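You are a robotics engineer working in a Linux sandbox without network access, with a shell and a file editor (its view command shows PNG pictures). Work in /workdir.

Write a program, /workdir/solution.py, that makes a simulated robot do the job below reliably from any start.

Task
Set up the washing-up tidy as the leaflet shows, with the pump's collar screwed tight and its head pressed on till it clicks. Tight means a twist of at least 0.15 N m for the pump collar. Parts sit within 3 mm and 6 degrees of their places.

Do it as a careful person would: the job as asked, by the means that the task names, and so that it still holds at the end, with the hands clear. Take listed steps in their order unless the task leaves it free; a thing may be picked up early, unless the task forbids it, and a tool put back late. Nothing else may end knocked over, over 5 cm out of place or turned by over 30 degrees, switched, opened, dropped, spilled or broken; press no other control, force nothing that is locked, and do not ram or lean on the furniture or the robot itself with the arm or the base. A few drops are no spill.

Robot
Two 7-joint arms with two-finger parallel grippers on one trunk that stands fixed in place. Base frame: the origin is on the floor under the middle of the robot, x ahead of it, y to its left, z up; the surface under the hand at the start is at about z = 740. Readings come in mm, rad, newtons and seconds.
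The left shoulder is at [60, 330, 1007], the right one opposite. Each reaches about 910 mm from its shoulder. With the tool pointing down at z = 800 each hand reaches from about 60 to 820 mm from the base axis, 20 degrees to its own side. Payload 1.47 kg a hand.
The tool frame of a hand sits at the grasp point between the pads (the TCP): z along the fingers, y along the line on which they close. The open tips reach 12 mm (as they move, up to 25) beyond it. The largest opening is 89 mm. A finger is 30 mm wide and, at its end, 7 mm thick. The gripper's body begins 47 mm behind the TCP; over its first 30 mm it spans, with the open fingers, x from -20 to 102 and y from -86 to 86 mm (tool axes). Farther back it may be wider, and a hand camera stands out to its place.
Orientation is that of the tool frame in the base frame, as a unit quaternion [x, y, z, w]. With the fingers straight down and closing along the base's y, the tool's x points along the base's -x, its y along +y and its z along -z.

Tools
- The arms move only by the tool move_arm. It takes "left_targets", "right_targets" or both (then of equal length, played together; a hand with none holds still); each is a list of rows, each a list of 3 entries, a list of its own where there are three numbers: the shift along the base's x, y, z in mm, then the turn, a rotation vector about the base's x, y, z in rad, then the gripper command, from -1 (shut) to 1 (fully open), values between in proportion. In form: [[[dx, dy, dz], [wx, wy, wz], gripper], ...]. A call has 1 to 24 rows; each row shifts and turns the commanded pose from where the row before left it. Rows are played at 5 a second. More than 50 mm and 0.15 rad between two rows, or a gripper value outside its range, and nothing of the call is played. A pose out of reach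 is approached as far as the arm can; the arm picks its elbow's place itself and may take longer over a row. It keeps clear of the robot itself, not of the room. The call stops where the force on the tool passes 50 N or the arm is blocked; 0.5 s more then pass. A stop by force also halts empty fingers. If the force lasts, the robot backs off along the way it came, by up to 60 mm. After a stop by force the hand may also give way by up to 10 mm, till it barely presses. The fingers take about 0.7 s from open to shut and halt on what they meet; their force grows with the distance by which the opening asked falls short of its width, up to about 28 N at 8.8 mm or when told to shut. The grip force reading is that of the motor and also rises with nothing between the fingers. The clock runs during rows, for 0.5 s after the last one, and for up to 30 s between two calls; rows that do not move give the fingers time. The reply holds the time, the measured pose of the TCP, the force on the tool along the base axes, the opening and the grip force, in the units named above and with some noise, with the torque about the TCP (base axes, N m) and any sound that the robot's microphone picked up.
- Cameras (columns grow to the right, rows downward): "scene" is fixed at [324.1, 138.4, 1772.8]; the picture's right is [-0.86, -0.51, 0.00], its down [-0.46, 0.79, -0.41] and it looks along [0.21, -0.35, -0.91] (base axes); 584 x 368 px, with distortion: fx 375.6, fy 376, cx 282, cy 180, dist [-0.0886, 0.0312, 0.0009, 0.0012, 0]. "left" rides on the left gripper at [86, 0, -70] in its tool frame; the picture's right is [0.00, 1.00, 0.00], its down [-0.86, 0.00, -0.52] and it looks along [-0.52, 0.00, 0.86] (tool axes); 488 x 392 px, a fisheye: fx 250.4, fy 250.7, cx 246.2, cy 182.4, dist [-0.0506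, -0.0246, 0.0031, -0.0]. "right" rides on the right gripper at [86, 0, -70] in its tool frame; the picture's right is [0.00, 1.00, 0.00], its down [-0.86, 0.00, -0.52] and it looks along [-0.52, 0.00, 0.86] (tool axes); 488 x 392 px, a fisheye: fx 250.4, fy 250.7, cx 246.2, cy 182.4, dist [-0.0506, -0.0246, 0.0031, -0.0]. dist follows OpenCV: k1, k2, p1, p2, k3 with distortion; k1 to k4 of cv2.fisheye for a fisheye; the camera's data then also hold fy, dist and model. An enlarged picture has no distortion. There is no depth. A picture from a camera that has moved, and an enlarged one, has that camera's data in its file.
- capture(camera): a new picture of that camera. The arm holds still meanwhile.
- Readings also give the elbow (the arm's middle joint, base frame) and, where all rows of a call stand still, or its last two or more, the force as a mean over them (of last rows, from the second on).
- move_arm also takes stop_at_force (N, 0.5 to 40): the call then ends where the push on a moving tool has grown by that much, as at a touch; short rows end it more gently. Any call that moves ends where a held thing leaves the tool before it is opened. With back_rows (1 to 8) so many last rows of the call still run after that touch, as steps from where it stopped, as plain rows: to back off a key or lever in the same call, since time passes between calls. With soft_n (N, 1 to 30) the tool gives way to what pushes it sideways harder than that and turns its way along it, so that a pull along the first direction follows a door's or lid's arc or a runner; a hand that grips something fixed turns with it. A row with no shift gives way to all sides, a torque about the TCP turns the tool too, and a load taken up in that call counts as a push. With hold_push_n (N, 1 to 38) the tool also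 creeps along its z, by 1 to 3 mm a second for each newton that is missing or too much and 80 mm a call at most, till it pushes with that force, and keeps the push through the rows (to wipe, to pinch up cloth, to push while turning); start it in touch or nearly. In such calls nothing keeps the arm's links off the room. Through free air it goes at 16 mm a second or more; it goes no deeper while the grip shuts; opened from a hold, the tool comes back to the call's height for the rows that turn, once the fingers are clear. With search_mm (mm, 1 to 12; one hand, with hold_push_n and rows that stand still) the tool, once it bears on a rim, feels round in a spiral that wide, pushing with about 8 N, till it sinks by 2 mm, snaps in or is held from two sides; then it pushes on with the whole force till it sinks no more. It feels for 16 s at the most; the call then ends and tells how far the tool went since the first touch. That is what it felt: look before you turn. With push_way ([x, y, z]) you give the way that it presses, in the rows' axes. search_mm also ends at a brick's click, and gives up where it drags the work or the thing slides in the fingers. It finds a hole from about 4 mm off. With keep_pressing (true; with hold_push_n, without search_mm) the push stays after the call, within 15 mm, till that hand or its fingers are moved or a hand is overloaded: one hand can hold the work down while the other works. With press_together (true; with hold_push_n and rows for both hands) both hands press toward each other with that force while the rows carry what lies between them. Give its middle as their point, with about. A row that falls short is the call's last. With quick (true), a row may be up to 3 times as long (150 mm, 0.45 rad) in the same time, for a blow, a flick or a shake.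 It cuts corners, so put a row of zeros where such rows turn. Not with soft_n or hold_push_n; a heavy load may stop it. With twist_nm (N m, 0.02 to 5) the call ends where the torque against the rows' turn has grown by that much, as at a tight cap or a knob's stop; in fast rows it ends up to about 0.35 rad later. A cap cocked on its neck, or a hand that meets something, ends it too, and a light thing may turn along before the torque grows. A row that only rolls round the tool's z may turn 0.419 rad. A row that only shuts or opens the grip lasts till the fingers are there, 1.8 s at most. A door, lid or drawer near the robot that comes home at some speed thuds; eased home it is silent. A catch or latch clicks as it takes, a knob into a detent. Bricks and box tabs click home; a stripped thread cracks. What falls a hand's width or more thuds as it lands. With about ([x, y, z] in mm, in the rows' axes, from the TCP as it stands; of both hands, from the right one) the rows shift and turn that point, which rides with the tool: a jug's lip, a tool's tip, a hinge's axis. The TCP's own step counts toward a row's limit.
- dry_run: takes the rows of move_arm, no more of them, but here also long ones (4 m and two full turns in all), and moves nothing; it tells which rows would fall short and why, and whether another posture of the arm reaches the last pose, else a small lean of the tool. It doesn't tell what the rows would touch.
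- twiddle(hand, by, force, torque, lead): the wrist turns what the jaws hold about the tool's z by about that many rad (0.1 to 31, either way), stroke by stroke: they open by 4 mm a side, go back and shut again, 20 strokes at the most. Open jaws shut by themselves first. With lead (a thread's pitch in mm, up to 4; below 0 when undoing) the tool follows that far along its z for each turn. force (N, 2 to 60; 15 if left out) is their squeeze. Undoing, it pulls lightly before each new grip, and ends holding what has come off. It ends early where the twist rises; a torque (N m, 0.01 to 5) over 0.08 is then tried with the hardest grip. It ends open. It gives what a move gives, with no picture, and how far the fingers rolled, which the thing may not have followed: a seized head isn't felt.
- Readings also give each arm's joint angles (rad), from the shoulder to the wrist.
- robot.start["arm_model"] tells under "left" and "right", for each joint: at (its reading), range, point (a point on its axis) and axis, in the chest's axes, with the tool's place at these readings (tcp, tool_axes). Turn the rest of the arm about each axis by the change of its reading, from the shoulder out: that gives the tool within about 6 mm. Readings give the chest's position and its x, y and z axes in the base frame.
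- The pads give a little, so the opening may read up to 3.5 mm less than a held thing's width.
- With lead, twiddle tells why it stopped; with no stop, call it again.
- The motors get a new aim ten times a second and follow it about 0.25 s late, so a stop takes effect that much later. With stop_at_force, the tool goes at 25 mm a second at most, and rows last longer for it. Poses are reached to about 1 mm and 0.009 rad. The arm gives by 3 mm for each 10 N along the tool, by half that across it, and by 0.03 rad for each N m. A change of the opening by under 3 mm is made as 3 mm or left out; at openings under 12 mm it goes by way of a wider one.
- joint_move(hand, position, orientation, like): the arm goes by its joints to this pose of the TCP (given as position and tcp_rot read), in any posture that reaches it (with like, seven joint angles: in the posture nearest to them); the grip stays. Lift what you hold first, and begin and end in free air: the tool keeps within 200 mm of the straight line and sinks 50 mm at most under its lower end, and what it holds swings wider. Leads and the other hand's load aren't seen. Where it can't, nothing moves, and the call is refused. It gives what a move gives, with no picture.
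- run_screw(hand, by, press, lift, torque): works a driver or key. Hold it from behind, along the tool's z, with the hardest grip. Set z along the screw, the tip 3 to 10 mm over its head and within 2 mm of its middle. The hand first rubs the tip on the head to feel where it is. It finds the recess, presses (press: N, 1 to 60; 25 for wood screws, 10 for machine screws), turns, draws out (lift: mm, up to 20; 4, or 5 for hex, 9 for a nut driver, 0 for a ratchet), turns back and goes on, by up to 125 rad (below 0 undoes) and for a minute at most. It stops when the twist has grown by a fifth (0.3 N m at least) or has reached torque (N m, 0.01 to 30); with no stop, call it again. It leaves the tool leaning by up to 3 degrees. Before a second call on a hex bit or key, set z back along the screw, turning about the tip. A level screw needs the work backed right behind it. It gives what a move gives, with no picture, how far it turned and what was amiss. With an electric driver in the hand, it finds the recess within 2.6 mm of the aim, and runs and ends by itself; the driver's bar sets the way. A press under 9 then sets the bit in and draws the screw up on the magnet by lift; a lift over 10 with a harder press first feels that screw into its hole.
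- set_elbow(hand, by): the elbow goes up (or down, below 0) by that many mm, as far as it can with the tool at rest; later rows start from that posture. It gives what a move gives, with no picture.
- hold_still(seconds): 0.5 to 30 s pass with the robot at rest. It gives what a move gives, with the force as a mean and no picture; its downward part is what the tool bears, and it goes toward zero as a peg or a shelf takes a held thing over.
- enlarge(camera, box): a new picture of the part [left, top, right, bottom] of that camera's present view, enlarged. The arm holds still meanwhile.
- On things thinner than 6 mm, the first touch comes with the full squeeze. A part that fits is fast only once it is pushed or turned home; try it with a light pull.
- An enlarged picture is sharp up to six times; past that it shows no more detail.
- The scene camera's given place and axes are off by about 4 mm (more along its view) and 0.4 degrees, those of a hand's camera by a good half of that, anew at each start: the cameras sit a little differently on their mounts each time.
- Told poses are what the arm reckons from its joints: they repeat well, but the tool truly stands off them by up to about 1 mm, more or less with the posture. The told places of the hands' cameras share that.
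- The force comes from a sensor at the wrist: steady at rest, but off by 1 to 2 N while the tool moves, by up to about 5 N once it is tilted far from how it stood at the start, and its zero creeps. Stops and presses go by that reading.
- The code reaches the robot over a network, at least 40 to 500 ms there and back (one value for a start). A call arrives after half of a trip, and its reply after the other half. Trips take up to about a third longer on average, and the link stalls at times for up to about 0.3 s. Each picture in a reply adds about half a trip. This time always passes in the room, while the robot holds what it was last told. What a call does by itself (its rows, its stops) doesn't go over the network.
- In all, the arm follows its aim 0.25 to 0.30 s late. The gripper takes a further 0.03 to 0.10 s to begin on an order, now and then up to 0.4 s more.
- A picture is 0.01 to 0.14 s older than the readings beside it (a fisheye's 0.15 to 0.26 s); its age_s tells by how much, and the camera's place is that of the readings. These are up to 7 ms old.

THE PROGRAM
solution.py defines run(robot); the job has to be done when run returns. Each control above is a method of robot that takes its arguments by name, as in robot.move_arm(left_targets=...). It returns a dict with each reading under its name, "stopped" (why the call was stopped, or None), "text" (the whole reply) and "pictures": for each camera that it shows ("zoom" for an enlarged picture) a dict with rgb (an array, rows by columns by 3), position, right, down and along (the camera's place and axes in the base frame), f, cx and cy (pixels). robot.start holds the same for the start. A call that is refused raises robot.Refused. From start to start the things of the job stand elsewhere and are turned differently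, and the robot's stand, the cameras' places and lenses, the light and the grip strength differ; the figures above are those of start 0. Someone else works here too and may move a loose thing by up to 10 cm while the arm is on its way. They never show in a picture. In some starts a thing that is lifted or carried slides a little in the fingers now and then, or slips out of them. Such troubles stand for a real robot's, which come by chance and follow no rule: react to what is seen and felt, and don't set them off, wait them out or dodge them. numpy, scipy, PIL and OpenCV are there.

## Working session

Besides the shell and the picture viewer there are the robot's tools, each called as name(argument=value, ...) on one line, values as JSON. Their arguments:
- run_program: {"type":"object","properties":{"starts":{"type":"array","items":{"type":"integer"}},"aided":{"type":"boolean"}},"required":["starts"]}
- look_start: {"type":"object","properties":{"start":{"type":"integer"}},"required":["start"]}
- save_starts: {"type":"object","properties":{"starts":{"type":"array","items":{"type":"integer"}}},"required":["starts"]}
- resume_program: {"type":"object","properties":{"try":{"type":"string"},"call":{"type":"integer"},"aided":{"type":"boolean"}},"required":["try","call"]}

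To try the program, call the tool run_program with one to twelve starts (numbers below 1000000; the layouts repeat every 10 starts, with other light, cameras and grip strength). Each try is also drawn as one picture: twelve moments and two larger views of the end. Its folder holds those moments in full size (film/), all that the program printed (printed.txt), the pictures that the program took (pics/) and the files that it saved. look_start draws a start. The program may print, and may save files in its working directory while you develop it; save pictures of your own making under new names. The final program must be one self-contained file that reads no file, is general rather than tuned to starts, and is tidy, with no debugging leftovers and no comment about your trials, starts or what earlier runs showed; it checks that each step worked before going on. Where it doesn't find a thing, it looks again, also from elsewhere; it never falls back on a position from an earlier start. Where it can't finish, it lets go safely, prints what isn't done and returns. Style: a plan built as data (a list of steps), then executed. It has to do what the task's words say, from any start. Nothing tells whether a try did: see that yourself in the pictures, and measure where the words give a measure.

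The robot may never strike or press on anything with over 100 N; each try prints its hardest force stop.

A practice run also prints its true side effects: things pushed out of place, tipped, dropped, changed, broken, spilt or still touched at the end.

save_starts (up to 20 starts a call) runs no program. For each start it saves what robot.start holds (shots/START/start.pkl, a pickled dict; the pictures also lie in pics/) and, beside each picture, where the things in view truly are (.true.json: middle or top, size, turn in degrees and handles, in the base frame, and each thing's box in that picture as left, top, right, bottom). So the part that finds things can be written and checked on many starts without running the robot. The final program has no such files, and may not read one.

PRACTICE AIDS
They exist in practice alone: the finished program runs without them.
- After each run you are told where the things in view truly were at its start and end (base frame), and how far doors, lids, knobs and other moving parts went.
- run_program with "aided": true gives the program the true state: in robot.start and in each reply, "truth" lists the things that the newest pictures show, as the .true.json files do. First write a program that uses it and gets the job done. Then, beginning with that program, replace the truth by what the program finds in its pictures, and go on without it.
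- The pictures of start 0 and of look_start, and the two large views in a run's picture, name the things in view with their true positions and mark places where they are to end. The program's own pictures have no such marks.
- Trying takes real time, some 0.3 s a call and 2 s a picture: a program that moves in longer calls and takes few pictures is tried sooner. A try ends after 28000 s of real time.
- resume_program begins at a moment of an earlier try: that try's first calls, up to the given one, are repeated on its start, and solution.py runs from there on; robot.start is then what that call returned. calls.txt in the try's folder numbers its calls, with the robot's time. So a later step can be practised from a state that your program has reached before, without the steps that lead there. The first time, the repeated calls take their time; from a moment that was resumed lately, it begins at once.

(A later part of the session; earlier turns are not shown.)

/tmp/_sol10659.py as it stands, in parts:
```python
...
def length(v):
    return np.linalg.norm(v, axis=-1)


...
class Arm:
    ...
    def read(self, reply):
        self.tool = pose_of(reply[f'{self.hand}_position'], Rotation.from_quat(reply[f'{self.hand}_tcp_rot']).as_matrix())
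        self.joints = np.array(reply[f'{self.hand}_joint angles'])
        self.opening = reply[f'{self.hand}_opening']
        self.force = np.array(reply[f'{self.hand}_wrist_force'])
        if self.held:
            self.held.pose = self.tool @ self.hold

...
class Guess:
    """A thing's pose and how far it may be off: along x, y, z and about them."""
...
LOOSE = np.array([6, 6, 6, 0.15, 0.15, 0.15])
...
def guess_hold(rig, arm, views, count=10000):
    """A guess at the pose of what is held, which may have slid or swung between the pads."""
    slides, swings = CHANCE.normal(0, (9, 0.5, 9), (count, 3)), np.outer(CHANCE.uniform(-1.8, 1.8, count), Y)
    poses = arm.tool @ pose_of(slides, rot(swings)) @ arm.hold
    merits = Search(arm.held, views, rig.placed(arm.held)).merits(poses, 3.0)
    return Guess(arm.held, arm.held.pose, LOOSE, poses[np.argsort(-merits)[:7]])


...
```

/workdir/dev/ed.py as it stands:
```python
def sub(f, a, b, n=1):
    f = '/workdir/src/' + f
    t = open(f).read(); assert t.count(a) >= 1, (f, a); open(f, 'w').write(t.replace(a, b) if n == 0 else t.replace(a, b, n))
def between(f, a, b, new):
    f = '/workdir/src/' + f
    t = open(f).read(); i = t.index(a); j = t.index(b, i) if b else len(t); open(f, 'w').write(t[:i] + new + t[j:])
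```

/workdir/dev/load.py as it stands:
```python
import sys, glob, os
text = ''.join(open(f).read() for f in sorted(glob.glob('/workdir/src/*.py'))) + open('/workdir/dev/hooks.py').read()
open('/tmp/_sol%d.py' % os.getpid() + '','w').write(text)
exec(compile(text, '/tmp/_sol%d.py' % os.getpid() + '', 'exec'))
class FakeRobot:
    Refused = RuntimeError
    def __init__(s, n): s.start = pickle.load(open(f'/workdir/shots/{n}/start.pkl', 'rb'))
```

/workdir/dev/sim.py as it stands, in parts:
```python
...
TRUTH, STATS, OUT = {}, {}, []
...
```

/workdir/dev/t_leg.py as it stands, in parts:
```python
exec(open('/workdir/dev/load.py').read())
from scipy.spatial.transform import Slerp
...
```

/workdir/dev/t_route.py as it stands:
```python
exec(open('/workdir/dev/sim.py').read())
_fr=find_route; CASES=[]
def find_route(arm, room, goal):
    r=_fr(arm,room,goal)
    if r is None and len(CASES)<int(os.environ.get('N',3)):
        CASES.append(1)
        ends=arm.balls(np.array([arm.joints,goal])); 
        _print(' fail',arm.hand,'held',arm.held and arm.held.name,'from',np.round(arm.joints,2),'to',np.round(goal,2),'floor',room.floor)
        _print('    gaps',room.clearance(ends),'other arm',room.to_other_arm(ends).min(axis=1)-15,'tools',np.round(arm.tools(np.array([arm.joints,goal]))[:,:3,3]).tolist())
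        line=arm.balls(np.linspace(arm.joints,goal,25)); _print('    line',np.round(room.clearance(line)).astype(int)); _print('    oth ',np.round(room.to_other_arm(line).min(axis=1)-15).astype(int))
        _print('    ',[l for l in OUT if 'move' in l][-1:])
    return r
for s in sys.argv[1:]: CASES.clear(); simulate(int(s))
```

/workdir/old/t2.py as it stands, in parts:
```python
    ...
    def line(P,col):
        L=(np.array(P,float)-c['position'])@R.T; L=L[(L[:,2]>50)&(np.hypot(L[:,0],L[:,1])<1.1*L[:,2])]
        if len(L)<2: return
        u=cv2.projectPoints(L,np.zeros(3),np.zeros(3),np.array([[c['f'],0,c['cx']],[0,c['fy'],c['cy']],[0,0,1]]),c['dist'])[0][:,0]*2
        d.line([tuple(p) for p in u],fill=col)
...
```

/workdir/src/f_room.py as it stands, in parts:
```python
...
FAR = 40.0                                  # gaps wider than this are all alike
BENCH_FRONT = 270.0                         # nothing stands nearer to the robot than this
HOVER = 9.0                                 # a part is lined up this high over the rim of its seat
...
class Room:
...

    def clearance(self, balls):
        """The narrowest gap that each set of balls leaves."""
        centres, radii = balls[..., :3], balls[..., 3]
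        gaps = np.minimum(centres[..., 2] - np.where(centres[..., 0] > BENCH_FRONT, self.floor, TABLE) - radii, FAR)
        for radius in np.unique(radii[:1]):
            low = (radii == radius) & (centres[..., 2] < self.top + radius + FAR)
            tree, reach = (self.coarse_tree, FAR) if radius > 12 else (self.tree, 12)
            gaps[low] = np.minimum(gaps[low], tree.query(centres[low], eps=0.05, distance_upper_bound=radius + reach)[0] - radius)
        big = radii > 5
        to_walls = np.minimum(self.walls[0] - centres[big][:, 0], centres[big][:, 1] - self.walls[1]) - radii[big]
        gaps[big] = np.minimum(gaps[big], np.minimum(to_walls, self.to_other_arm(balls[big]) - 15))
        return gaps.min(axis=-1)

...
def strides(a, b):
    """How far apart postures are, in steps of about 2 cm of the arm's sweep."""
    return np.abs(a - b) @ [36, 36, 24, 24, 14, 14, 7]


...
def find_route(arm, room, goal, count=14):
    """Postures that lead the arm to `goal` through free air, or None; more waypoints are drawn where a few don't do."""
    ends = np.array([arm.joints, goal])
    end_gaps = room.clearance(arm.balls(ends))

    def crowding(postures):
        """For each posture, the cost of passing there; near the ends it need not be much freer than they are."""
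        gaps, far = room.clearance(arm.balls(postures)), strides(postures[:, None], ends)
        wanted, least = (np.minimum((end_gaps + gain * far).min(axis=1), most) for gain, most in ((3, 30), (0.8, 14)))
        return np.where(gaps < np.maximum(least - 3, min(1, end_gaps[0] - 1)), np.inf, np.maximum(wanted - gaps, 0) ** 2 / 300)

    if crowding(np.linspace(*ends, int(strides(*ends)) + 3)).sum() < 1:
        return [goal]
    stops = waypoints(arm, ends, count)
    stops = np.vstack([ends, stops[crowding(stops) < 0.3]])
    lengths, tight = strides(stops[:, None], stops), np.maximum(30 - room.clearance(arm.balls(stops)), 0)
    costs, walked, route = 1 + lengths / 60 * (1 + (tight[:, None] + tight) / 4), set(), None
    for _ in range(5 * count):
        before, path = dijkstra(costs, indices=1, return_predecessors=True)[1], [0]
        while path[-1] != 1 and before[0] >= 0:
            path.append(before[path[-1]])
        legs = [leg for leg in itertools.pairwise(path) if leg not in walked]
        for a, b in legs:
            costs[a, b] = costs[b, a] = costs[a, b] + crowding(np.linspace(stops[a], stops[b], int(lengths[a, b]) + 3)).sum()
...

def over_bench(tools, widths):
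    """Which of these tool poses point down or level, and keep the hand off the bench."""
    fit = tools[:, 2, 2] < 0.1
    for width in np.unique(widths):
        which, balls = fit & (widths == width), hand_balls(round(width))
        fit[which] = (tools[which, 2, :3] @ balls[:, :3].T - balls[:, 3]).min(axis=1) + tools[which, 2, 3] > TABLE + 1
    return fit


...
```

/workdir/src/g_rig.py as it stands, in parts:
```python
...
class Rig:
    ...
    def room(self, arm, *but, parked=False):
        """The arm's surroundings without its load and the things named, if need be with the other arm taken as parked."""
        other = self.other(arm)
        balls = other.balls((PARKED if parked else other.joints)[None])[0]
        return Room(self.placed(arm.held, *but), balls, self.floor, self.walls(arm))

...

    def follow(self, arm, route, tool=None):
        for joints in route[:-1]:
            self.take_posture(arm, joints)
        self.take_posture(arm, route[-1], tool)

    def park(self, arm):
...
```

```bash
cd /workdir && export OMP_NUM_THREADS=1 OPENBLAS_NUM_THREADS=1; cat dev/sim.py | head -70; cp -r src old/src_before_pieces; (time python3 dev/t_route.py 9 3) 2>&1 | tail -n 12 | cut -c1-250
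```

```text
"""Kinematic stand-in for the robot, with perfect sight, to fuzz the planning."""
exec(open('/workdir/dev/t_seq.py').read())
import io, contextlib
TRUTH, STATS, OUT = {}, {}, []
def log(*a): OUT.append(' '.join(map(str, a)))
def print(*a, **k): OUT.append('>>> ' + ' '.join(map(str, a))); STATS.setdefault('say', []).append(' '.join(map(str, a)))
def show(*a): pass
def note(*a): pass
def verdict(rig): pass
def skip_step(rig, k, step): log('STEP', k, step.title); return k == 0
def count(k): STATS[k] = STATS.get(k, 0) + 1
def true_hit(rig, arm, joints):
    room = rig.room(arm); g = room.to_other_arm(arm.balls(joints)).min()
    if g < 0: log('   ARMS TOUCH %.0f' % g); count('arms touch')
def fake_call(rig, control, **a):
    count('calls'); stopped = None
    if control == 'joint_move':
        arm = next(x for x in rig.arms if x.hand == a['hand']); true_hit(rig, arm, np.linspace(arm.joints, a['like'], 20))
        arm.joints = np.array(a['like']); arm.tool = pose_of(a['position'], Rotation.from_quat(a['orientation']).as_matrix()); count('joint moves')
        if arm.held and DROPS.get(arm.held.name) and RNG.random() < 0.7 and STATS.get('lifted') is arm.held and arm.joints is not None:
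            DROPS[arm.held.name] -= 1; t = arm.held; TRUTH[t.name] = drop_pose(rig, t, t.middle); arm.held = None; arm.opening = 0; t.lose()
            log('   DROP', t.name, np.round(carry(TRUTH[t.name], t.mesh.middle)), np.round(TRUTH[t.name][2, :3], 2)); raise Setback('slipped (put in by the test)')
    elif control == 'move_arm':
        arm = next(x for x in rig.arms if x.hand + '_targets' in a); rows = a[arm.hand + '_targets']; tool = arm.tool
        for shift, turn, order in rows: tool = pose_of(tool[:3, 3] + shift, rot(turn) @ tool[:3, :3])
        if a.get('stop_at_force') == 4: tool = shifted(tool, 8 * Z); stopped = 'force'
        if not np.allclose(tool, arm.tool):
            (j,), (ok,) = arm.solve(tool[None], arm.joints)
            if not ok: (j,), (ok,) = arm.solve(tool[None], j)
            if not ok: log('   UNREACHED', np.round(j, 2)); count('unreached')
            true_hit(rig, arm, j[None])
            if PRESSED.get('thing'): TRUTH[PRESSED['thing'].name] = shifted(TRUTH[PRESSED['thing'].name], (tool - arm.tool)[:3, 3] * (1, 1, 0))
            arm.joints, arm.tool = j, tool
        arm.opening = (order + 1) * 44 if order > -1 else GRIPW.get(arm.hand, 0)
        if order > -1: GRIPW.pop(arm.hand, None)
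    elif control == 'twiddle': stopped = 'torque'
    for arm in rig.arms:
        if arm.held: TRUTH[arm.held.name] = arm.held.pose = arm.tool @ arm.hold; STATS['lifted'] = arm.held
    return stopped
GRIPW, DROPS, PRESSED = {}, {}, {}
Rig.call = fake_call
_close = close_on
def close_on(rig, arm, thing, at, grip):
    GRIPW[arm.hand] = 0; o = rig.open_to
    def open_to(arm_, opening):
        if opening == 0: GRIPW[arm.hand] = grip['width'] - 1
        o(arm_, opening)
    rig.open_to = open_to
    try: _close(rig, arm, thing, at, grip)
    finally: del rig.open_to
def push_down(rig, arm, depth, most): rig.clicks += 1
def snap(rig, arm, points):
    local = carry(inv(arm.tool @ CAMERA), points.mean(axis=0)[None])[0]
    if angle_between(local, Z) > 50 * DEG: count('no picture'); log('   NO PICTURE', arm.hand); return None
    return SimpleNamespace(eye=(arm.tool @ CAMERA)[:3, 3], arm=arm)
Rig.snap = snap
_watch = Rig.watch
def watch(rig, arm, *a, **k):
    ok = _watch(rig, arm, *a, **k)
    if not ok: count('no view'); log('   NO VIEW', arm.hand)
    return ok
Rig.watch = watch
def good(g): g.closure = 1; g.pose = TRUTH[g.thing.name]; g.scores, g.shares, g.spans = np.ones(2), np.ones(2), np.ones(2); return g
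def fit(guesses, *a, **k): return [good(g) for g in guesses]
def refit(g, *a): return good(g)
class Search:
    def __init__(s, thing, views, others): s.thing = thing
    def candidates(s, *a, **k): p = TRUTH[s.thing.name]; MERITS[id(p)] = 1; return [p]
    def best(s, poses):
        return good(Guess(s.thing, None, LOOSE)) if length(carry(poses[0] - TRUTH[s.thing.name], s.thing.mesh.middle)) < 45 else None
9 FAIL 18s {'calls': 174, 'joint moves': 86} ["set the sponge cradle into the middle pocket: 'Search' object has no attribute 'merits'"]
3 FAIL 16s {'calls': 160, 'joint moves': 64} ["set the sponge cradle into the middle pocket: 'Search' object has no attribute 'merits'"]

real	0m36.832s
user	0m35.706s
sys	0m0.659s
```

```bash
cd /workdir && cat src/h_sight.py; sed -n 70,140p dev/sim.py
```

```text
# ---------------------------------------------------------------- finding and measuring the things

TALLEST = TABLE + 170                           # no part stands higher
AREA = np.array([(-270, -560), (370, 500)])     # where parts may lie, from the tray's middle
NEARBY = 190                                    # a lost part is first sought this far round its last place
TILES = [(-70, -280), (220, -280), (220, 0), (-70, 0), (-70, 290), (220, 290)]


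def corners(thing, margin, pose=None):
    """The corners of the box round a thing."""
    box = zip(thing.mesh.points.min(axis=0) - margin, thing.mesh.points.max(axis=0) + margin)
    return carry(thing.pose if pose is None else pose, list(itertools.product(*box)))


def landmarks(thing, pose=None):
    return carry(thing.pose if pose is None else pose, thing.balls[5::10, :3])


def patch(centre, half):
    """Points spread over a square of the bench."""
    return np.array([(centre[0] + a, centre[1] + b, TABLE + 20) for a, b in itertools.product((-half, 0, half), repeat=2)])


def nearer_arm(rig, point):
    return min(rig.arms, key=lambda arm: abs(arm.pivots[0, 1] - point[1]))


def two_views(rig, points, frame, but, worker=None):
    """Pictures of `frame` by both cameras, from different sides; a worker's camera stays where it is."""
    if worker is None:
        worker = nearer_arm(rig, points.mean(axis=0))
        if length((rig.other(worker).tool[:3, 3] - points.mean(axis=0))[:2]) < 150:
            rig.park(rig.other(worker))
        rig.watch(worker, points, but=but)
    rig.watch(rig.other(worker), points, [(worker.tool @ CAMERA)[:3, 3]], but)
    views = [view for view in (rig.snap(rig.other(worker), frame), rig.snap(worker, frame)) if view]
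    if not views:
        raise Setback('neither camera faces the work')
    return views


def identify(rig, thing, pose, worker=None):
    """Takes a close look at where a thing is thought to lie; gives its best fit there or near by, if any is convincing."""
    views = two_views(rig, landmarks(thing, pose), corners(thing, 22, pose), thing.stack, worker)
    search = Search(thing, views, rig.placed(*thing.stack))
    rivals = search.candidates(carry(pose, thing.mesh.middle)[:2] + [[-30], [30]], rig.homes(thing), 2400)
    return search.best([pose] + rivals[:4])


def confirm(rig, thing, worker=None):
    """Sees that a thing still lies about where it did, and takes its pose anew."""
    guess = identify(rig, thing, thing.pose, worker)
    if guess is None:
        thing.lose()
        raise Setback(f'the {thing.name} is not where it was')
    thing.move_to(guess.pose)


def single_out(rig, thing, poses):
    """Looks closely at up to three of these places, till one shows the thing plainly; it takes the best pose seen."""
    guesses = []
    for _ in range(3):
        if poses and not any(guess.closure > PLAIN for guess in guesses):
            guesses += filter(None, [identify(rig, thing, poses[0])])
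            poses = [pose for pose in poses if length(carry(pose - poses[0], thing.mesh.middle)) > 25]
    if guesses:
        thing.move_to(max(guesses, key=attrgetter('closure')).pose)


def look_over(rig, centre, earlier):
    """Pictures a square of the bench from above, from another side than the earlier pictures of it."""
    arm = nearer_arm(rig, centre)
    if abs(rig.other(arm).tool[1, 3] - centre[1]) < 330:
        rig.park(rig.other(arm))
    rig.watch(arm, patch(centre, 80), [view.eye for view in earlier], [rig.things.tray], (400, 470), 0.95)
    return [view for view in [rig.snap(arm, patch(centre, 165))] if view]


def whereabouts(thing, middle, reach):
    """The corners of the area in which a thing may lie: clear of the walls, and within reach of its last place."""
    area = middle + AREA + thing.mesh.radius * np.array([(0, 1), (-1, 0)])
    return area if thing.last is None else np.clip(carry(thing.last, thing.mesh.middle)[:2] + [[-reach], [reach]], *area)


def seek(rig, things):
    """Looks for lost things: first round where they last were, then all over the bench, then from other sides."""
    middle = rig.things.tray.latest[:2, 3]
    nearby = [tuple(carry(thing.last, thing.mesh.middle)[:2]) for thing in things if thing.last is not None]
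    tiles, pictures = [tuple(middle + tile) for tile in TILES], {}
    for arm in rig.arms:
        rig.park(arm)
    with rig.keeping_above(TALLEST):
        for centres, reach in [(2 * nearby, NEARBY)] + 3 * [(tiles, np.inf)]:
            for centre in centres:
                pictures[centre] = pictures.get(centre, []) + look_over(rig, centre, pictures.get(centre, []))
            views = sum(pictures.values(), [])
            if centres is tiles:
                measure(rig, [Guess(thing, thing.pose, GROUNDED) for thing in (rig.things.board, rig.things.leaflet)], views)
            for thing in (thing for thing in things if thing.pose is None and views):
                poses = Search(thing, views, rig.placed(*thing.stack)).candidates(whereabouts(thing, middle, reach), rig.homes(thing))
                log('  seek', thing.name, [(carry(p, thing.mesh.middle).round().tolist(), round(float(MERITS[id(p)]), 2)) for p in poses[:3]])  # dev
                holders = [seat.pose for seat in rig.seats_of(thing) if seat.base is rig.things.board and thing.last is None]
                single_out(rig, thing, holders + poses)
            if all(thing.pose is not None for thing in things):
                return


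def trace(rig, seat):
    """Looks for a lost part in its seat, wherever that is by now; one that is covered by others is taken to be there."""
    if seat.base.pose is not None:
        with suppress(Setback):
            confirm(rig, seat.base)
    need(rig, seat.base, seat.frame)
    if seat.part.riders:
        seat.part.move_to(seat.pose)
    else:
        single_out(rig, seat.part, [seat.pose])


def need(rig, *things):
    """Makes sure that the poses of these things are known."""
    for thing in things:
        for seat in vars(rig.seats).values():
            if thing.pose is None and seat.part is thing and thing in seat.base.riders:
                trace(rig, seat)
        if thing.pose is None:
            seek(rig, [thing])
        if thing.pose is None:
            raise Setback(f'the {thing.name} is not to be found')


def overview(rig):
    """Finds the board, the tray and the leaflet in wide pictures from high up."""
    fixtures, views = (rig.things.board, rig.things.tray, rig.things.leaflet), []
    for _ in range(3):
        for arm in rig.arms:
            centre = (640, 0.35 * arm.pivots[0, 1])
            rig.park(rig.other(arm))
            rig.watch(arm, patch(centre, 100), [view.eye for view in views if view.arm is arm], (), (520, 600), 0.9)
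            views += [view for view in [rig.snap(arm, patch(centre, 330))] if view]
            arm.white = np.median([view.rgb[::4, ::4] for view in views if view.arm is arm], axis=(0, 1, 2))
        for thing in (thing for thing in fixtures if thing.pose is None):
            search = Search(thing, views, rig.placed())
            guess = search.best(search.candidates(BENCH, count=30000)[:4])
            thing.pose = guess and search.relief.settle(thing, levelled(guess.pose, thing.mesh.middle)[None])[0]
        if all(thing.pose is not None for thing in fixtures):
            return
    raise Setback('the board, the tray and the leaflet are not all in sight')


def calibrate(rig):
    """Finds how the cameras sit on their mounts, from pictures of the tray from six sides."""
    tray, views = rig.things.tray, []
    for _, arm in itertools.product(range(3), rig.arms):
        rig.park(rig.other(arm))
        rig.watch(arm, landmarks(tray), [view.eye for view in views if view.arm is arm], [tray], (280, 340))
        views += [view for view in [rig.snap(arm, corners(tray, 12))] if view]
    guess, = fit([Guess(tray, tray.pose, GROUNDED * [1, 1, 0.25, 1, 1, 1])], views, [], WIDE + FINE, True, 500)
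    show(guess, views, [])  # dev
    for arm in rig.arms: log('   mount', np.round(twist_between(np.eye(4), arm.mount, np.zeros(3)) * [1, 1, 1, 57.3, 57.3, 57.3], 2))  # dev
    if guess.score < SURE:
        tray.lose()
        raise Setback('the tray is not where it seemed to be')
    tray.pose = guess.pose


def survey(rig):
    things = rig.things
    with rig.keeping_above(UNSEEN):
        overview(rig)
    with rig.keeping_above(TALLEST):
        calibrate(rig)
    seek(rig, [things.barrel, things.rail, things.flask, things.cradle, things.brush, things.dish, things.head, things.collar])


def measure(rig, guesses, views):
    """Fits the guesses to the views together. Things that fit take their new poses; the others are given back."""
    others = [(thing.mesh, thing.pose) for thing in rig.placed(*(guess.thing for guess in guesses))]
    for guess in guesses:
        guess.pose = refit(guess, views, others + [other.body for other in guesses if other is not guess]).pose
    fit(guesses, views, others, FINE[1:])
    for guess in guesses: show(guess, views, others + [g.body for g in guesses if g is not guess], guess.score < KEPT)  # dev
    for guess in reversed(guesses):
        if guess.score > KEPT:
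            guess.thing.move_to(guess.pose)
    for arm in rig.arms:
        if arm.held:
            arm.hold = inv(arm.tool) @ arm.held.pose
    return [guess.thing for guess in guesses if guess.score <= KEPT]


def guess_hold(rig, arm, views, count=10000):
    """A guess at the pose of what is held, which may have slid or swung between the pads."""
    slides, swings = CHANCE.normal(0, (9, 0.5, 9), (count, 3)), np.outer(CHANCE.uniform(-1.8, 1.8, count), Y)
    poses = arm.tool @ pose_of(slides, rot(swings)) @ arm.hold
    merits = Search(arm.held, views, rig.placed(arm.held)).merits(poses, 3.0)
    return Guess(arm.held, arm.held.pose, LOOSE, poses[np.argsort(-merits)[:7]])


def guess_lean(thing):
    """A guess at the pose of a thing that was stood up and may have tipped."""
    return Guess(thing, thing.pose, LOOSE, [thing.pose @ turned(5 * DEG * axis) for axis in (X, Y, -X, -Y)])


def guess_upright(thing):
    return Guess(thing, levelled(thing.pose, thing.mesh.middle), LEVEL)


def seat_views(rig, seat, worker=None):
    """Two pictures of a part and the rim of its seat."""
    rim = carry(seat.pose, list(itertools.product((-25, 25), (-25, 25), (seat.depth - 15, seat.depth))))
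    points = np.vstack([landmarks(seat.part)[::2], rim[1::2] + 8 * Z])
    return two_views(rig, points, np.vstack([corners(seat.part, 10), rim]), seat.part.stack, worker)


def inspect(rig, seat, worker=None):
    """Measures a part against its seat and tells whether it sits there."""
    part, base = seat.part, seat.base
    guesses = [guess_lean(part)] if seat.hides_base else [guess_lean(part), guess_upright(base)]
    unseen = measure(rig, guesses, seat_views(rig, seat, worker))
    if part in unseen or (unseen and not seat.holds):
        for thing in unseen:
            thing.lose()
        raise Setback(f'the {unseen[0].name} is not seen in its place')
    log('   seated miss', np.round(seat.miss * [1, 1, 1, 57.3, 57.3, 57.3], 1), seat.holds, 'askew', np.round(seat.askew[3:] / DEG, 1))  # dev
    base.riders = base.riders | {part} if seat.holds else base.riders - {part}
    return seat.holds
        return good(Guess(s.thing, None, LOOSE)) if length(carry(poses[0] - TRUTH[s.thing.name], s.thing.mesh.middle)) < 45 else None
def drop_pose(rig, t, near, spread=45):
    """A random resting pose near a point that penetrates nothing."""
    others = [SimpleNamespace(pose=TRUTH[o.name], skin=o.skin, bears=o.bears) for o in vars(rig.things).values() if o is not t and o.name in TRUTH]
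    relief = Relief(others); tree = cKDTree(np.vstack([carry(o.pose, o.skin) for o in others]))
    while True:
        rest = t.rests[RNG.integers(len(t.rests))] if spread or RNG.random() < 0.25 else t.rests[0]
        xy = near[:2] + RNG.normal(size=2) * spread if spread else near[:2] + RNG.uniform((-140, -290), (230, 370))
        p = relief.settle(t, (pose_of((*xy, 0), rot(RNG.uniform(0, 6.3) * Z)) @ rest)[None])[0]
        pts = carry(p, t.skin[::3]); gap = pts[:, 2] - relief.heights[relief.cells(pts)]; low = pts[:, 2].min()
        floor = relief.heights[relief.cells(pts)]
        if low < 751 and gap.min() > -1 and np.median(floor) > low - 2 and relief.admits(t, p) and tree.query(pts[pts[:, 2] > low + 4])[0].min() > 1.5: return p
def simulate(seed, drops=0, fresh=False):
    global RNG
    RNG = np.random.default_rng(seed); rig = layout(seed % 10); TRUTH.clear(); STATS.clear(); OUT.clear(); GRIPW.clear(); DROPS.clear()
    rig.robot = Counted(rig.robot); parts = [getattr(rig.things, k) for k in ('cradle', 'dish', 'brush', 'flask', 'collar', 'head')]
    for t in vars(rig.things).values():
        if not (fresh and t in parts): TRUTH[t.name] = t.pose
    for t in parts if fresh else ():
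        TRUTH[t.name] = t.pose = drop_pose(rig, t, rig.things.tray.middle, 0)
    names = [t.name for t in vars(rig.things).values() if t.pinches]
    for _ in range(drops): k = names[RNG.integers(8)]; DROPS[k] = DROPS.get(k, 0) + 1
    with rig.keeping_above(TALLEST): single_out(rig, rig.things.collar, [rig.things.collar.pose])
    globals()['maybe_resumed'] = lambda r: rig
    t0 = time.process_time(); run(FakeRobot(0)); STATS.pop('lifted', 0); said = [s for s in STATS.pop('say') if 'by the test' not in s]
    os.makedirs('/tmp/sim', exist_ok=True); open(f'/tmp/sim/{seed}.txt', 'w').write('\n'.join(OUT))
    _print(seed, 'OK  ' if 'set up' in said[-1] else 'FAIL', '%.0fs' % (time.process_time() - t0), STATS, list(dict.fromkeys(s[:110] for s in said[:-1])), flush=True)
    return rig
if 'sim.py' in sys.argv[0]:
    drops, fresh = int(sys.argv[1]), int(sys.argv[2])
    for seed in range(int(sys.argv[3]), int(sys.argv[4])): simulate(seed, drops, fresh)
```

```bash
cd /workdir && cat src/e_search.py
```

```text
# ---------------------------------------------------------------- searching pictures for a thing

BENCH = np.array([[250, -680], [1050, 680]])    # the corners of the area in which things are sought
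BINS = 8                                        # edge directions that are told apart
UNBOUNDED = 5000                                # a depth beyond everything
ASPECTS = spread_ways(128)
CHANCE = np.random.default_rng(1)


def tones_of(rgb):
    """Colours as warmth, greenness and lightness, each on a log scale."""
    red, green, blue = np.moveaxis(np.log(rgb), -1, 0)
    return np.stack([red - blue, green - (red + blue) / 2, green], axis=-1)


@lru_cache(None)
def sketches(mesh):
    """For each aspect of a mesh: 40 edge points, the directions of those edges, and 12 points on its faces."""
    skin, normals = mesh.scatter(150)
    drawn = []
    for aspect in ASPECTS:
        axes = rot(turn_onto(Z, -aspect))
        camera = Pinhole(pose_of(mesh.middle + (400 + mesh.radius) * aspect, axes), 500, (0, 0))
        points, ways, _ = camera.edge_points(mesh, np.eye(4), 160)
        facing = np.where(camera.hidden(skin, [(mesh, np.eye(4))]), -1, normals @ aspect)
        faces = skin[facing >= min(0.35, facing.max())]
        points, ways, faces = (each[np.linspace(0, len(each) - 1, count).astype(int)]
                               for each, count in ((points, 40), (ways, 40), (faces, 12)))
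        drawn.append(np.vstack([points, points + ways, faces]))
    return np.array(drawn, np.float32)


class Relief:
    """The height of whatever is known to stand on the bench: of what can bear a thing, and of what is only in the way."""
    CELL = 3.0

    def __init__(self, things):
        self.heights, self.roofs = np.full((2, *(np.ptp(BENCH, axis=0) / self.CELL).astype(int)), TABLE, np.float32)
        for thing in things:
            points = carry(thing.pose, thing.skin)
            np.maximum.at(self.heights if thing.bears else self.roofs, self.cells(points), np.float32(points[:, 2]))
        self.heights, self.roofs = (cv2.erode(cv2.dilate(each, np.ones((3, 3))), np.ones((5, 5))) for each in (self.heights, self.roofs))

    def cells(self, points):
        cells = np.clip(((points[..., :2] - BENCH[0]) / self.CELL).astype(int), 0, np.array(self.heights.shape) - 1)
        return cells[..., 0], cells[..., 1]

    def ground(self, points):
        """The height of the bench or the board under these points."""
        return np.minimum(self.heights[self.cells(points)], TABLE + 10)

    def admits(self, thing, poses):
        """Which poses leave the thing in front of what is only in the way."""
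        points = carry(poses, thing.balls[::6, :3])
        return (points[..., 2] > self.roofs[self.cells(points)] - 8).all(axis=-1)

    def settle(self, thing, poses):
        """The poses raised or lowered till the thing touches what is under it."""
        points = carry(poses, thing.feet)
        return shifted(poses, np.outer((self.heights[self.cells(points)] - points[..., 2]).max(axis=1), Z))


class Evidence:
    """What one view tells of a thing: where edges run, where its colour shows, and how far the sight is free."""

    def __init__(self, view, thing, others):
        self.view, self.thing, self.maps = view, thing, {}
        self.scale = float(view.f * max(-view.pose[2, 2], 0.4) / (view.eye[2] - TABLE - 20))
        self.free, self.distances = self.free_depths(others), self.edge_distances(others)
        off = (tones_of((view.rgb + 3) / view.arm.white) - tones_of(thing.colour)) / (0.18, 0.06, 0.5)
        self.tint = cv2.dilate(np.float32(1 / (1 + ((off ** 2).sum(axis=2) / 3) ** 2)), self.disc(1))

    def disc(self, radius):
        return cv2.getStructuringElement(cv2.MORPH_ELLIPSE, (2 * round(radius * self.scale) + 1,) * 2)

    def nearest_depths(self, clouds, radius):
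        """For each pixel, the depth of the nearest of these points, each taken as a disc of that radius."""
        depths = np.full(self.view.size[::-1], UNBOUNDED, np.float32)
        for pixels, depth in map(self.view.project, clouds):
            shown = self.view.inside(pixels, 0) & (depth > 1)
            np.minimum.at(depths, tuple(pixels[shown].astype(int).T[::-1]), depth[shown])
        return cv2.erode(depths, self.disc(radius))

    def free_depths(self, others):
        """How far each pixel sees past the robot and the other things."""
        free = self.nearest_depths([carry(other.pose, other.skin) for other in others], 2.5) + 15
        for (column, row), depth, radius in zip(*self.view.project(self.view.balls[:, :3]), self.view.balls[:, 3]):
            if depth > radius + 5:
                cv2.circle(free, (int(column), int(row)), int((radius + 1) * self.view.f / depth), 0, -1)
        return np.pad(free[3:-3, 3:-3], 3)

    def edge_distances(self, others):
        """For each direction, how far each pixel is from an edge that runs about that way and isn't another thing's."""
        outlines = [carry(other.pose, self.view.edge_points(other.mesh, other.pose, int(8 * other.mesh.radius))[0]) for other in others]
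        edges, across = self.view.edge_map
        edges = edges & (self.nearest_depths(outlines, 3) == UNBOUNDED)
        return np.array([cv2.distanceTransform(np.uint8(~edges | (np.abs(np.cos(across - way)) > 0.36)), cv2.DIST_L2, 3)
                         for way in np.arange(BINS) * np.pi / BINS])

    def spots(self, pixels):
        """Flat indices into the picture."""
        column, row = (np.clip(pixels[..., i], 0, self.view.size[i] - 1).astype(np.int32) for i in (0, 1))
        return row * self.view.size[0] + column

    def appeal(self, points):
        """How much the picture looks like the thing round each point, and whether it shows the point."""
        reach = self.thing.mesh.radius * self.scale
        crossed = [cv2.blur(np.float32(edges < 2 * self.scale), (int(2 * reach) | 1,) * 2) for edges in self.distances]
        busy = np.max([np.minimum(crossed[i], crossed[i - BINS // 2]) for i in range(BINS // 2)], axis=0)
        tinted = cv2.blur(self.tint, (int(0.6 * reach) | 1,) * 2)
        pixels, depth = self.view.project(points)
        spots = self.spots(pixels)
        shown = self.free.take(spots) > depth
        return shown * (np.minimum(busy * self.thing.mesh.radius, 2) * tinted).take(spots), shown

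    def tally(self, poses, blur):
        """For each pose, sums over its sketch: edge points met, edge points shown, face points in its colour, face points shown."""
        view, mesh = self.view, self.thing.mesh
        local = (inv(view.pose) @ poses).astype(np.float32)
        middles = carry(local, mesh.middle[None])[:, 0]
        live = view.inside(middles[:, :2] / np.maximum(middles[:, 2:], 1) * view.f + view.centre, -mesh.radius * self.scale / 2)
        aspect = (np.einsum('ni,nij->nj', -middles[live], local[live, :3, :3]) @ ASPECTS.T).argmax(axis=1)
        points = carry(local[live], sketches(mesh)[aspect])
        pixels = points[..., :2] / np.maximum(points[..., 2:], 1) * np.float32(view.f) + view.centre.astype(np.float32)
        spots = self.spots(pixels)
        shown = self.free.take(spots) > points[..., 2]
        bins = np.rint(heading(pixels[:, 40:80] - pixels[:, :40]) * (BINS / np.pi)).astype(np.int32) % BINS
        met = self.nearness(blur).take(bins * self.free.size + spots[:, :40]) / 100
        sums = np.zeros((4, len(poses)))
        sums[:, live] = [part.mean(axis=1) for part in (met * shown[:, :40], shown[:, :40],
                                                        self.tint.take(spots[:, 80:]) * shown[:, 80:], shown[:, 80:])]
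        return sums * min(self.scale, 1)

    def nearness(self, blur):
        """For each direction and pixel: how near an edge is, less what mere clutter would give, in hundredths."""
        if blur not in self.maps:
            near = 100 * np.exp(-0.5 * np.minimum(self.distances / float(max(blur * self.scale, 1.2)), 5) ** 2)
            self.maps[blur] = np.int8([each - 0.6 * cv2.blur(each, (int(14 * blur * self.scale) | 1,) * 2) for each in near])
        return self.maps[blur]


class Search:
    """Seeks a thing that lies still among other things, in some views."""

    def __init__(self, thing, views, others):
        self.thing, self.views, self.bodies = thing, views, [(other.mesh, other.pose) for other in others]
        self.evidence = [Evidence(view, thing, others) for view in views]
        self.relief = Relief(other for other in others if other not in thing.stack)

    def rate(self, poses, blur):
        """How well the pictures bear out each pose by its edges, and by its colour."""
        met, edges, tinted, faces = sum(each.tally(poses, blur) for each in self.evidence)
        return met / (edges + 0.35), tinted / (faces + 0.02)

    def merits(self, poses, blur):
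        edges, colour = self.rate(poses, blur)
        return edges * (0.15 + colour) * self.relief.admits(self.thing, poses)

    def scatter(self, rest, area, count):
        """Poses like `rest`, some of them leaning, strewn over those spots of an area that look promising."""
        spots = np.column_stack([CHANCE.uniform(*area, (6 * count, 2)), np.zeros(6 * count)])
        spots[:, 2] = self.relief.heights[self.relief.cells(spots)]
        appeal, shown = np.sum([each.appeal(spots + carry(rest, self.thing.mesh.middle)) for each in self.evidence], axis=0)
        odds = (appeal / (shown + 0.5)) ** 2 + 1e-9
        leaning = CHANCE.random((count, 1)) < (0.3 if self.thing.pinches else 0)
        axes = rot(CHANCE.normal(size=(count, 3)) * (0.4, 0.4, 0) * leaning) @ rot(np.outer(CHANCE.uniform(*self.thing.headings, count), Z))
        return pose_of(CHANCE.choice(spots, count, p=odds / odds.sum()), axes) @ rest

    def climb(self, poses, litter=14):
        """Improves the best of many poses by trial; gives (merit, pose) pairs."""
        thing, middle, radius = self.thing, self.thing.mesh.middle, self.thing.mesh.radius
        blur, broods = max(4.5, 0.09 * radius), poses[:, None]
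        for keep in np.geomspace(len(poses) / 40, 20, 6).astype(int):
            broods = self.relief.settle(thing, broods.reshape(-1, 4, 4)).reshape(broods.shape)
            merits = self.merits(broods.reshape(-1, 4, 4), blur).reshape(broods.shape[:2])
            best = np.argsort(-merits.max(axis=1))[:keep]
            parents, merits = broods[best, merits.argmax(axis=1)[best]], merits.max(axis=1)[best]
            blur = max(0.75 * blur, 1.5)
            steps = CHANCE.normal(size=(keep, litter, 6)) * blur * CHANCE.uniform(0.2, 1.3, (keep, litter, 1))
            steps[:, 0] = 0
            turns = rot(steps[..., 3:].reshape(-1, 3) * (1 if thing.pinches else Z) / radius).reshape(keep, litter, 3, 3)
            broods = pose_of(carry(parents, middle[None]) + steps[..., :3], turns @ parents[:, None, :3, :3]) @ pose_of(-middle)
        return list(zip(merits, parents))

    def candidates(self, area, homes=(), count=12000):
        """The likeliest poses in an area or among those of the homes, the best first."""
        found = [max(zip(1.6 * self.merits(poses, 2.0), poses), key=itemgetter(0)) for poses in homes]
        for rest in self.thing.rests:
            for merit, pose in self.climb(self.scatter(rest, area, count)):
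                spot = carry(pose, self.thing.mesh.middle)[:2]
                if length(spot - np.clip(spot, *area)) < 30:
                    found.append((merit, pose))
        found.sort(key=itemgetter(0), reverse=True)
        distinct, alike = [], 0.04 * self.thing.mesh.radius + 1.2
        for merit, pose in found:
            if merit > max(0.5 * found[0][0], 0.05) and all(self.thing.apart(pose, other) > alike for other in distinct):
                distinct.append(pose)
                MERITS[id(pose)] = merit  # dev
        return distinct

    def refine(self, pose):
        """Fits the thing from this pose; it is taken to lie level on what is under it unless the pictures speak against that."""
        thing = self.thing
        free = Guess(thing, pose, LOOSE, ground=self.relief.ground) if thing.pinches else Guess(thing, pose, 2 * LEVEL)
        fit([free], self.views, self.bodies, WIDE + FINE)
        ups = (np.array(thing.rests)[:, None] @ spins(thing.sides))[..., 2, :3].reshape(-1, 3) @ free.pose[:3, :3].T
        up = ups[np.argmax(ups[:, 2])]
        if angle_between(up, Z) > 16 * DEG:
            return free
        flat = twisted(free.pose, np.hstack([np.zeros(3), turn_onto(up, Z)]), free.middle)
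        settled = self.relief.settle(thing, flat[None])[0]
        level = Guess(thing, settled, GROUNDED) if abs(settled[2, 3] - flat[2, 3]) < 4 else Guess(thing, flat, LEVEL)
        fit([level], self.views, self.bodies, WIDE[-1:] + FINE)
        return level if level.score > 0.88 * free.score else free

    def convinces(self, guess):
        """Whether a fit has the thing's edges and colour, in a place where it can be."""
        doubted = self.thing.wiry and (guess.scores < SURE)[guess.shares > 0.5].any()
        return (guess.score > SURE and guess.closure > CLOSED and not doubted and self.relief.admits(self.thing, guess.pose)
                and self.rate(guess.pose[None], 2.0)[1][0] > 0.3)

    def best(self, poses):
        """The best fit from any of these poses, an upright one being preferred; None if none is convincing."""
        guesses = [self.refine(pose) for pose in poses]
        for guess in guesses: note(self, guess)  # dev
        best = max(filter(self.convinces, guesses), key=lambda guess: guess.gain * (1 + 0.15 * guess.pose[2, 2]), default=None)
        best = best and refit(best, self.views, self.bodies)
        if guesses: show(best or guesses[0], self.views, self.bodies, best is None)  # dev
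        return best
```

```bash
cd /workdir && export OMP_NUM_THREADS=1 OPENBLAS_NUM_THREADS=1; cat > /tmp/e.py <<'EOF'
exec(open('/workdir/dev/ed.py').read())
sub('src/f_room.py', '''    def clearance(self, balls):
        """The narrowest gap that each set of balls leaves."""
''', '''    def clearance(self, balls, enough=12):
        """The narrowest gap that each set of balls leaves; small balls that leave `enough` count as far from the things."""
''')
sub('src/f_room.py', "(self.coarse_tree, FAR) if radius > 12 else (self.tree, 12)", "(self.coarse_tree, FAR) if radius > 12 else (self.tree, enough)")
sub('src/f_room.py', "    end_gaps = room.clearance(arm.balls(ends))\n", "    end_gaps = room.clearance(arm.balls(ends), BERTH)\n")
sub('src/f_room.py', "gaps, far = room.clearance(arm.balls(postures)), strides(postures[:, None], ends)", "gaps, far = room.clearance(arm.balls(postures), BERTH), strides(postures[:, None], ends)")
sub('src/f_room.py', "for gain, most in ((3, 30), (0.8, 14)))", "for gain, most in ((4, BERTH), (0.8, 14)))")
sub('src/f_room.py', "np.maximum(30 - room.clearance(arm.balls(stops)), 0)", "np.maximum(BERTH - room.clearance(arm.balls(stops), BERTH), 0)")
sub('src/f_room.py', "BENCH_FRONT = 270.0 ", "BERTH = 30.0                                # the gap that an arm on its way keeps where it can\nBENCH_FRONT = 270.0 ")
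sub('src/g_rig.py', '''    def follow(self, arm, route, tool=None):
''', '''    def follow(self, arm, route, tool=None):
        """Goes through these postures; with a load by nearly straight pieces, since long ones cut their curves."""
        if arm.held:
            route = [joints for leg in itertools.pairwise([arm.joints, *route]) for joints in pieces(arm, *leg)]
''')
sub('src/f_room.py', '''def over_bench(tools, widths):
''', '''def pieces(arm, start, end, bow=6.0):
    """Postures from `start` on to `end`, between which no part of the arm or its load goes farther than `bow` off a straight line."""
    first, middle, last = arm.balls(np.linspace(start, end, 3))[..., :3]
    return np.linspace(start, end, int(np.sqrt(length(middle - (first + last) / 2).max() / bow)) + 2)[1:]


def over_bench(tools, widths):
''')
sub('dev/sim.py', "def drop_pose(", '''def guess_hold(rig, arm, views): return Guess(arm.held, arm.held.pose, LOOSE)
_find = find_route
def find_route(arm, room, goal, count=14):
    t0 = time.process_time(); r = _find(arm, room, goal, count)
    if count == 14:
        STATS['route s'] = round(STATS.get('route s', 0) + time.process_time() - t0, 1)
        if r is None: globals()['count']('no route')
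        else:
            path = np.vstack([np.linspace(a, b, int(strides(a, b)) + 3) for a, b in itertools.pairwise([arm.joints, *r])])
            balls = arm.balls(path); small = balls[0, :, 3] < 30
            g = (room.tree.query(balls[:, small, :3], distance_upper_bound=70)[0] - balls[:, small, 3]).min(axis=1)
            far = strides(path[:, None], path[[0, -1]]).min(axis=1) > 5
            if far.any() and g[far].min() < 22: STATS.setdefault('tight', []).append((round(g[far].min()), 'L' * bool(arm.held)))
    return r
def drop_pose(''')
EOF
python3 /tmp/e.py && mkdir -p /tmp/oldtest && (python3 dev/sim.py 0 0 0 10 2>&1 | cut -c1-330 > /tmp/new.txt &  sed "s#/workdir/src/#/workdir/old/src_before_pieces/#" dev/load.py > /tmp/oldtest/load.py; sed "s#/workdir/dev/load.py#/tmp/oldtest/load.py#" dev/t_seq.py > /tmp/oldtest/t_seq.py; sed "s#/workdir/dev/t_seq.py#/tmp/oldtest/t_seq.py#" dev/sim.py > /tmp/oldtest/sim.py; python3 /tmp/oldtest/sim.py 0 0 0 10 2>&1 | cut -c1-330 > /tmp/old.txt; wait); cat /tmp/old.txt; echo; cat /tmp/new.txt
```

```text
Traceback (most recent call last):
  File "/tmp/e.py", line 2, in <module>
    sub('src/f_room.py', '''    def clearance(self, balls):
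    ~~~^^^^^^^^^^^^^^^^^^^^^^^^^^^^^^^^^^^^^^^^^^^^^^^^^^^^
  File "<string>", line 3, in sub
FileNotFoundError: [Errno 2] No such file or directory: '/workdir/src/src/f_room.py'
cat: /tmp/old.txt: No such file or directory
cat: /tmp/new.txt: No such file or directory
```

```bash
cd /workdir && export OMP_NUM_THREADS=1 OPENBLAS_NUM_THREADS=1; sed -i "s#sub('src/#sub('#; s#sub('dev/#sub('../dev/#" /tmp/e.py; python3 /tmp/e.py && mkdir -p /tmp/oldtest && (python3 dev/sim.py 0 0 0 10 2>&1 | cut -c1-330 > /tmp/new.txt &  sed "s#/workdir/src/#/workdir/old/src_before_pieces/#" dev/load.py > /tmp/oldtest/load.py; sed "s#/workdir/dev/load.py#/tmp/oldtest/load.py#" dev/t_seq.py > /tmp/oldtest/t_seq.py; sed "s#/workdir/dev/t_seq.py#/tmp/oldtest/t_seq.py#" dev/sim.py > /tmp/oldtest/sim.py; python3 /tmp/oldtest/sim.py 0 0 0 10 2>&1 | cut -c1-330 > /tmp/old.txt; wait); cat /tmp/old.txt; echo; cat /tmp/new.txt
```

```text
0 OK   29s {'route s': 2.1, 'calls': 198, 'joint moves': 94, 'tight': [(15, 'L')]} []
1 OK   35s {'route s': 3.2, 'calls': 215, 'joint moves': 101} []
2 OK   27s {'route s': 3.1, 'calls': 202, 'joint moves': 98, 'tight': [(19, ''), (21, 'L')]} []
3 OK   24s {'route s': 1.8, 'calls': 198, 'joint moves': 94} []
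4 OK   31s {'route s': 2.2, 'calls': 215, 'joint moves': 101} []
5 OK   24s {'route s': 0.9, 'calls': 200, 'joint moves': 96} []
6 OK   26s {'route s': 2.7, 'calls': 204, 'joint moves': 100} []
7 OK   24s {'route s': 2.2, 'calls': 198, 'joint moves': 94} []
8 OK   42s {'route s': 5.8, 'calls': 244, 'joint moves': 120, 'tight': [(21, ''), (18, 'L')]} []
9 OK   30s {'route s': 6.8, 'calls': 203, 'joint moves': 99, 'tight': [(17, ''), (20, 'L')]} []

0 OK   30s {'route s': 2.2, 'calls': 198, 'joint moves': 94, 'tight': [(15, 'L')]} []
1 OK   35s {'route s': 3.2, 'calls': 215, 'joint moves': 101} []
2 OK   27s {'route s': 2.9, 'calls': 202, 'joint moves': 98, 'tight': [(19, ''), (21, 'L')]} []
3 OK   24s {'route s': 1.8, 'calls': 198, 'joint moves': 94} []
4 OK   31s {'route s': 2.2, 'calls': 215, 'joint moves': 101} []
5 OK   24s {'route s': 0.9, 'calls': 200, 'joint moves': 96} []
6 OK   26s {'route s': 2.6, 'calls': 204, 'joint moves': 100} []
7 OK   24s {'route s': 2.2, 'calls': 198, 'joint moves': 94} []
8 OK   42s {'route s': 5.7, 'calls': 244, 'joint moves': 120, 'tight': [(21, ''), (18, 'L')]} []
9 OK   30s {'route s': 6.5, 'calls': 203, 'joint moves': 99, 'tight': [(17, ''), (20, 'L')]} []
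```

```bash
cd /workdir && head -n 3 dev/t_seq.py /tmp/oldtest/t_seq.py /tmp/oldtest/sim.py /tmp/oldtest/load.py | cut -c1-200; diff -r src old/src_before_pieces | head -60
```

```text
==> dev/t_seq.py <==
exec(open('/workdir/dev/t_why.py').read())
import json
P=pickle.load(open('/workdir/dev/poses.pkl','rb'))

==> /tmp/oldtest/t_seq.py <==
exec(open('/workdir/dev/t_why.py').read())
import json
P=pickle.load(open('/workdir/dev/poses.pkl','rb'))

==> /tmp/oldtest/sim.py <==
"""Kinematic stand-in for the robot, with perfect sight, to fuzz the planning."""
exec(open('/tmp/oldtest/t_seq.py').read())
import io, contextlib

==> /tmp/oldtest/load.py <==
import sys, glob, os
text = ''.join(open(f).read() for f in sorted(glob.glob('/workdir/old/src_before_pieces/*.py'))) + open('/workdir/dev/hooks.py').read()
open('/tmp/_sol%d.py' % os.getpid() + '','w').write(text)
diff -r src/f_room.py old/src_before_pieces/f_room.py
6d5
< BERTH = 30.0                                # the gap that an arm on its way keeps where it can
25,26c24,25
<     def clearance(self, balls, enough=12):
<         """The narrowest gap that each set of balls leaves; small balls that leave `enough` count as far from the things."""
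---
>     def clearance(self, balls):
>         """The narrowest gap that each set of balls leaves."""
31c30
<             tree, reach = (self.coarse_tree, FAR) if radius > 12 else (self.tree, enough)
---
>             tree, reach = (self.coarse_tree, FAR) if radius > 12 else (self.tree, 12)
74c73
<     end_gaps = room.clearance(arm.balls(ends), BERTH)
---
>     end_gaps = room.clearance(arm.balls(ends))
78,79c77,78
<         gaps, far = room.clearance(arm.balls(postures), BERTH), strides(postures[:, None], ends)
<         wanted, least = (np.minimum((end_gaps + gain * far).min(axis=1), most) for gain, most in ((4, BERTH), (0.8, 14)))
---
>         gaps, far = room.clearance(arm.balls(postures)), strides(postures[:, None], ends)
>         wanted, least = (np.minimum((end_gaps + gain * far).min(axis=1), most) for gain, most in ((3, 30), (0.8, 14)))
86c85
<     lengths, tight = strides(stops[:, None], stops), np.maximum(BERTH - room.clearance(arm.balls(stops), BERTH), 0)
---
>     lengths, tight = strides(stops[:, None], stops), np.maximum(30 - room.clearance(arm.balls(stops)), 0)
102,107d100
< 
< 
< def pieces(arm, start, end, bow=6.0):
<     """Postures from `start` on to `end`, between which no part of the arm or its load goes farther than `bow` off a straight line."""
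<     first, middle, last = arm.balls(np.linspace(start, end, 3))[..., :3]
<     return np.linspace(start, end, int(np.sqrt(length(middle - (first + last) / 2).max() / bow)) + 2)[1:]
diff -r src/g_rig.py old/src_before_pieces/g_rig.py
121,123d120
<         """Goes through these postures; with a load by nearly straight pieces, since long ones cut their curves."""
<         if arm.held:
<             route = [joints for leg in itertools.pairwise([arm.joints, *route]) for joints in pieces(arm, *leg)]
```

```bash
cd /workdir && export OMP_NUM_THREADS=1 OPENBLAS_NUM_THREADS=1; head -n 2 dev/t_why.py; sed "s#/workdir/dev/load.py#/tmp/oldtest/load.py#" dev/t_why.py > /tmp/oldtest/t_why.py; sed -i "s#/workdir/dev/t_why.py#/tmp/oldtest/t_why.py#" /tmp/oldtest/t_seq.py; sed -i 's#np.maximum(wanted - gaps, 0) \*\* 2 / 300#np.maximum(wanted - gaps, 0) ** 2 / 100#' src/f_room.py; (python3 dev/sim.py 0 0 0 10 2>&1 | cut -c1-330 > /tmp/new.txt & python3 /tmp/oldtest/sim.py 0 0 0 10 2>&1 | cut -c1-330 > /tmp/old.txt; wait); cat /tmp/old.txt; echo; cat /tmp/new.txt
```

```text
exec(open('/workdir/dev/t_plan.py').read())
def why(rig,thing,*but):
0 OK   25s {'route s': 1.9, 'calls': 201, 'joint moves': 97} []
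1 OK   32s {'route s': 2.6, 'calls': 218, 'joint moves': 104} []
2 OK   26s {'route s': 3.1, 'calls': 204, 'joint moves': 100, 'tight': [(17, ''), (19, 'L')]} []
3 OK   25s {'route s': 1.9, 'calls': 201, 'joint moves': 97} []
4 OK   31s {'route s': 2.8, 'calls': 220, 'joint moves': 106} []
5 OK   25s {'route s': 1.7, 'calls': 203, 'joint moves': 99} []
6 OK   29s {'route s': 4.3, 'calls': 212, 'joint moves': 108} []
7 OK   25s {'route s': 2.8, 'calls': 200, 'joint moves': 96, 'tight': [(18, 'L'), (16, '')]} []
8 OK   47s {'route s': 8.1, 'calls': 251, 'joint moves': 127, 'tight': [(15, 'L'), (22, ''), (18, 'L')]} []
9 OK   29s {'route s': 4.3, 'calls': 203, 'joint moves': 99, 'tight': [(15, 'L'), (18, ''), (19, 'L')]} []

0 OK   25s {'route s': 2.0, 'calls': 201, 'joint moves': 97} []
1 OK   31s {'route s': 2.7, 'calls': 218, 'joint moves': 104} []
2 OK   25s {'route s': 2.9, 'calls': 204, 'joint moves': 100, 'tight': [(17, ''), (19, 'L')]} []
3 OK   25s {'route s': 1.6, 'calls': 201, 'joint moves': 97} []
4 OK   31s {'route s': 2.8, 'calls': 220, 'joint moves': 106} []
5 OK   25s {'route s': 1.6, 'calls': 203, 'joint moves': 99} []
6 OK   28s {'route s': 4.0, 'calls': 212, 'joint moves': 108} []
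7 OK   25s {'route s': 2.8, 'calls': 200, 'joint moves': 96, 'tight': [(18, 'L'), (16, '')]} []
8 OK   47s {'route s': 8.0, 'calls': 251, 'joint moves': 127, 'tight': [(15, 'L'), (22, ''), (18, 'L')]} []
9 OK   28s {'route s': 4.2, 'calls': 203, 'joint moves': 99, 'tight': [(15, 'L'), (18, ''), (19, 'L')]} []
```

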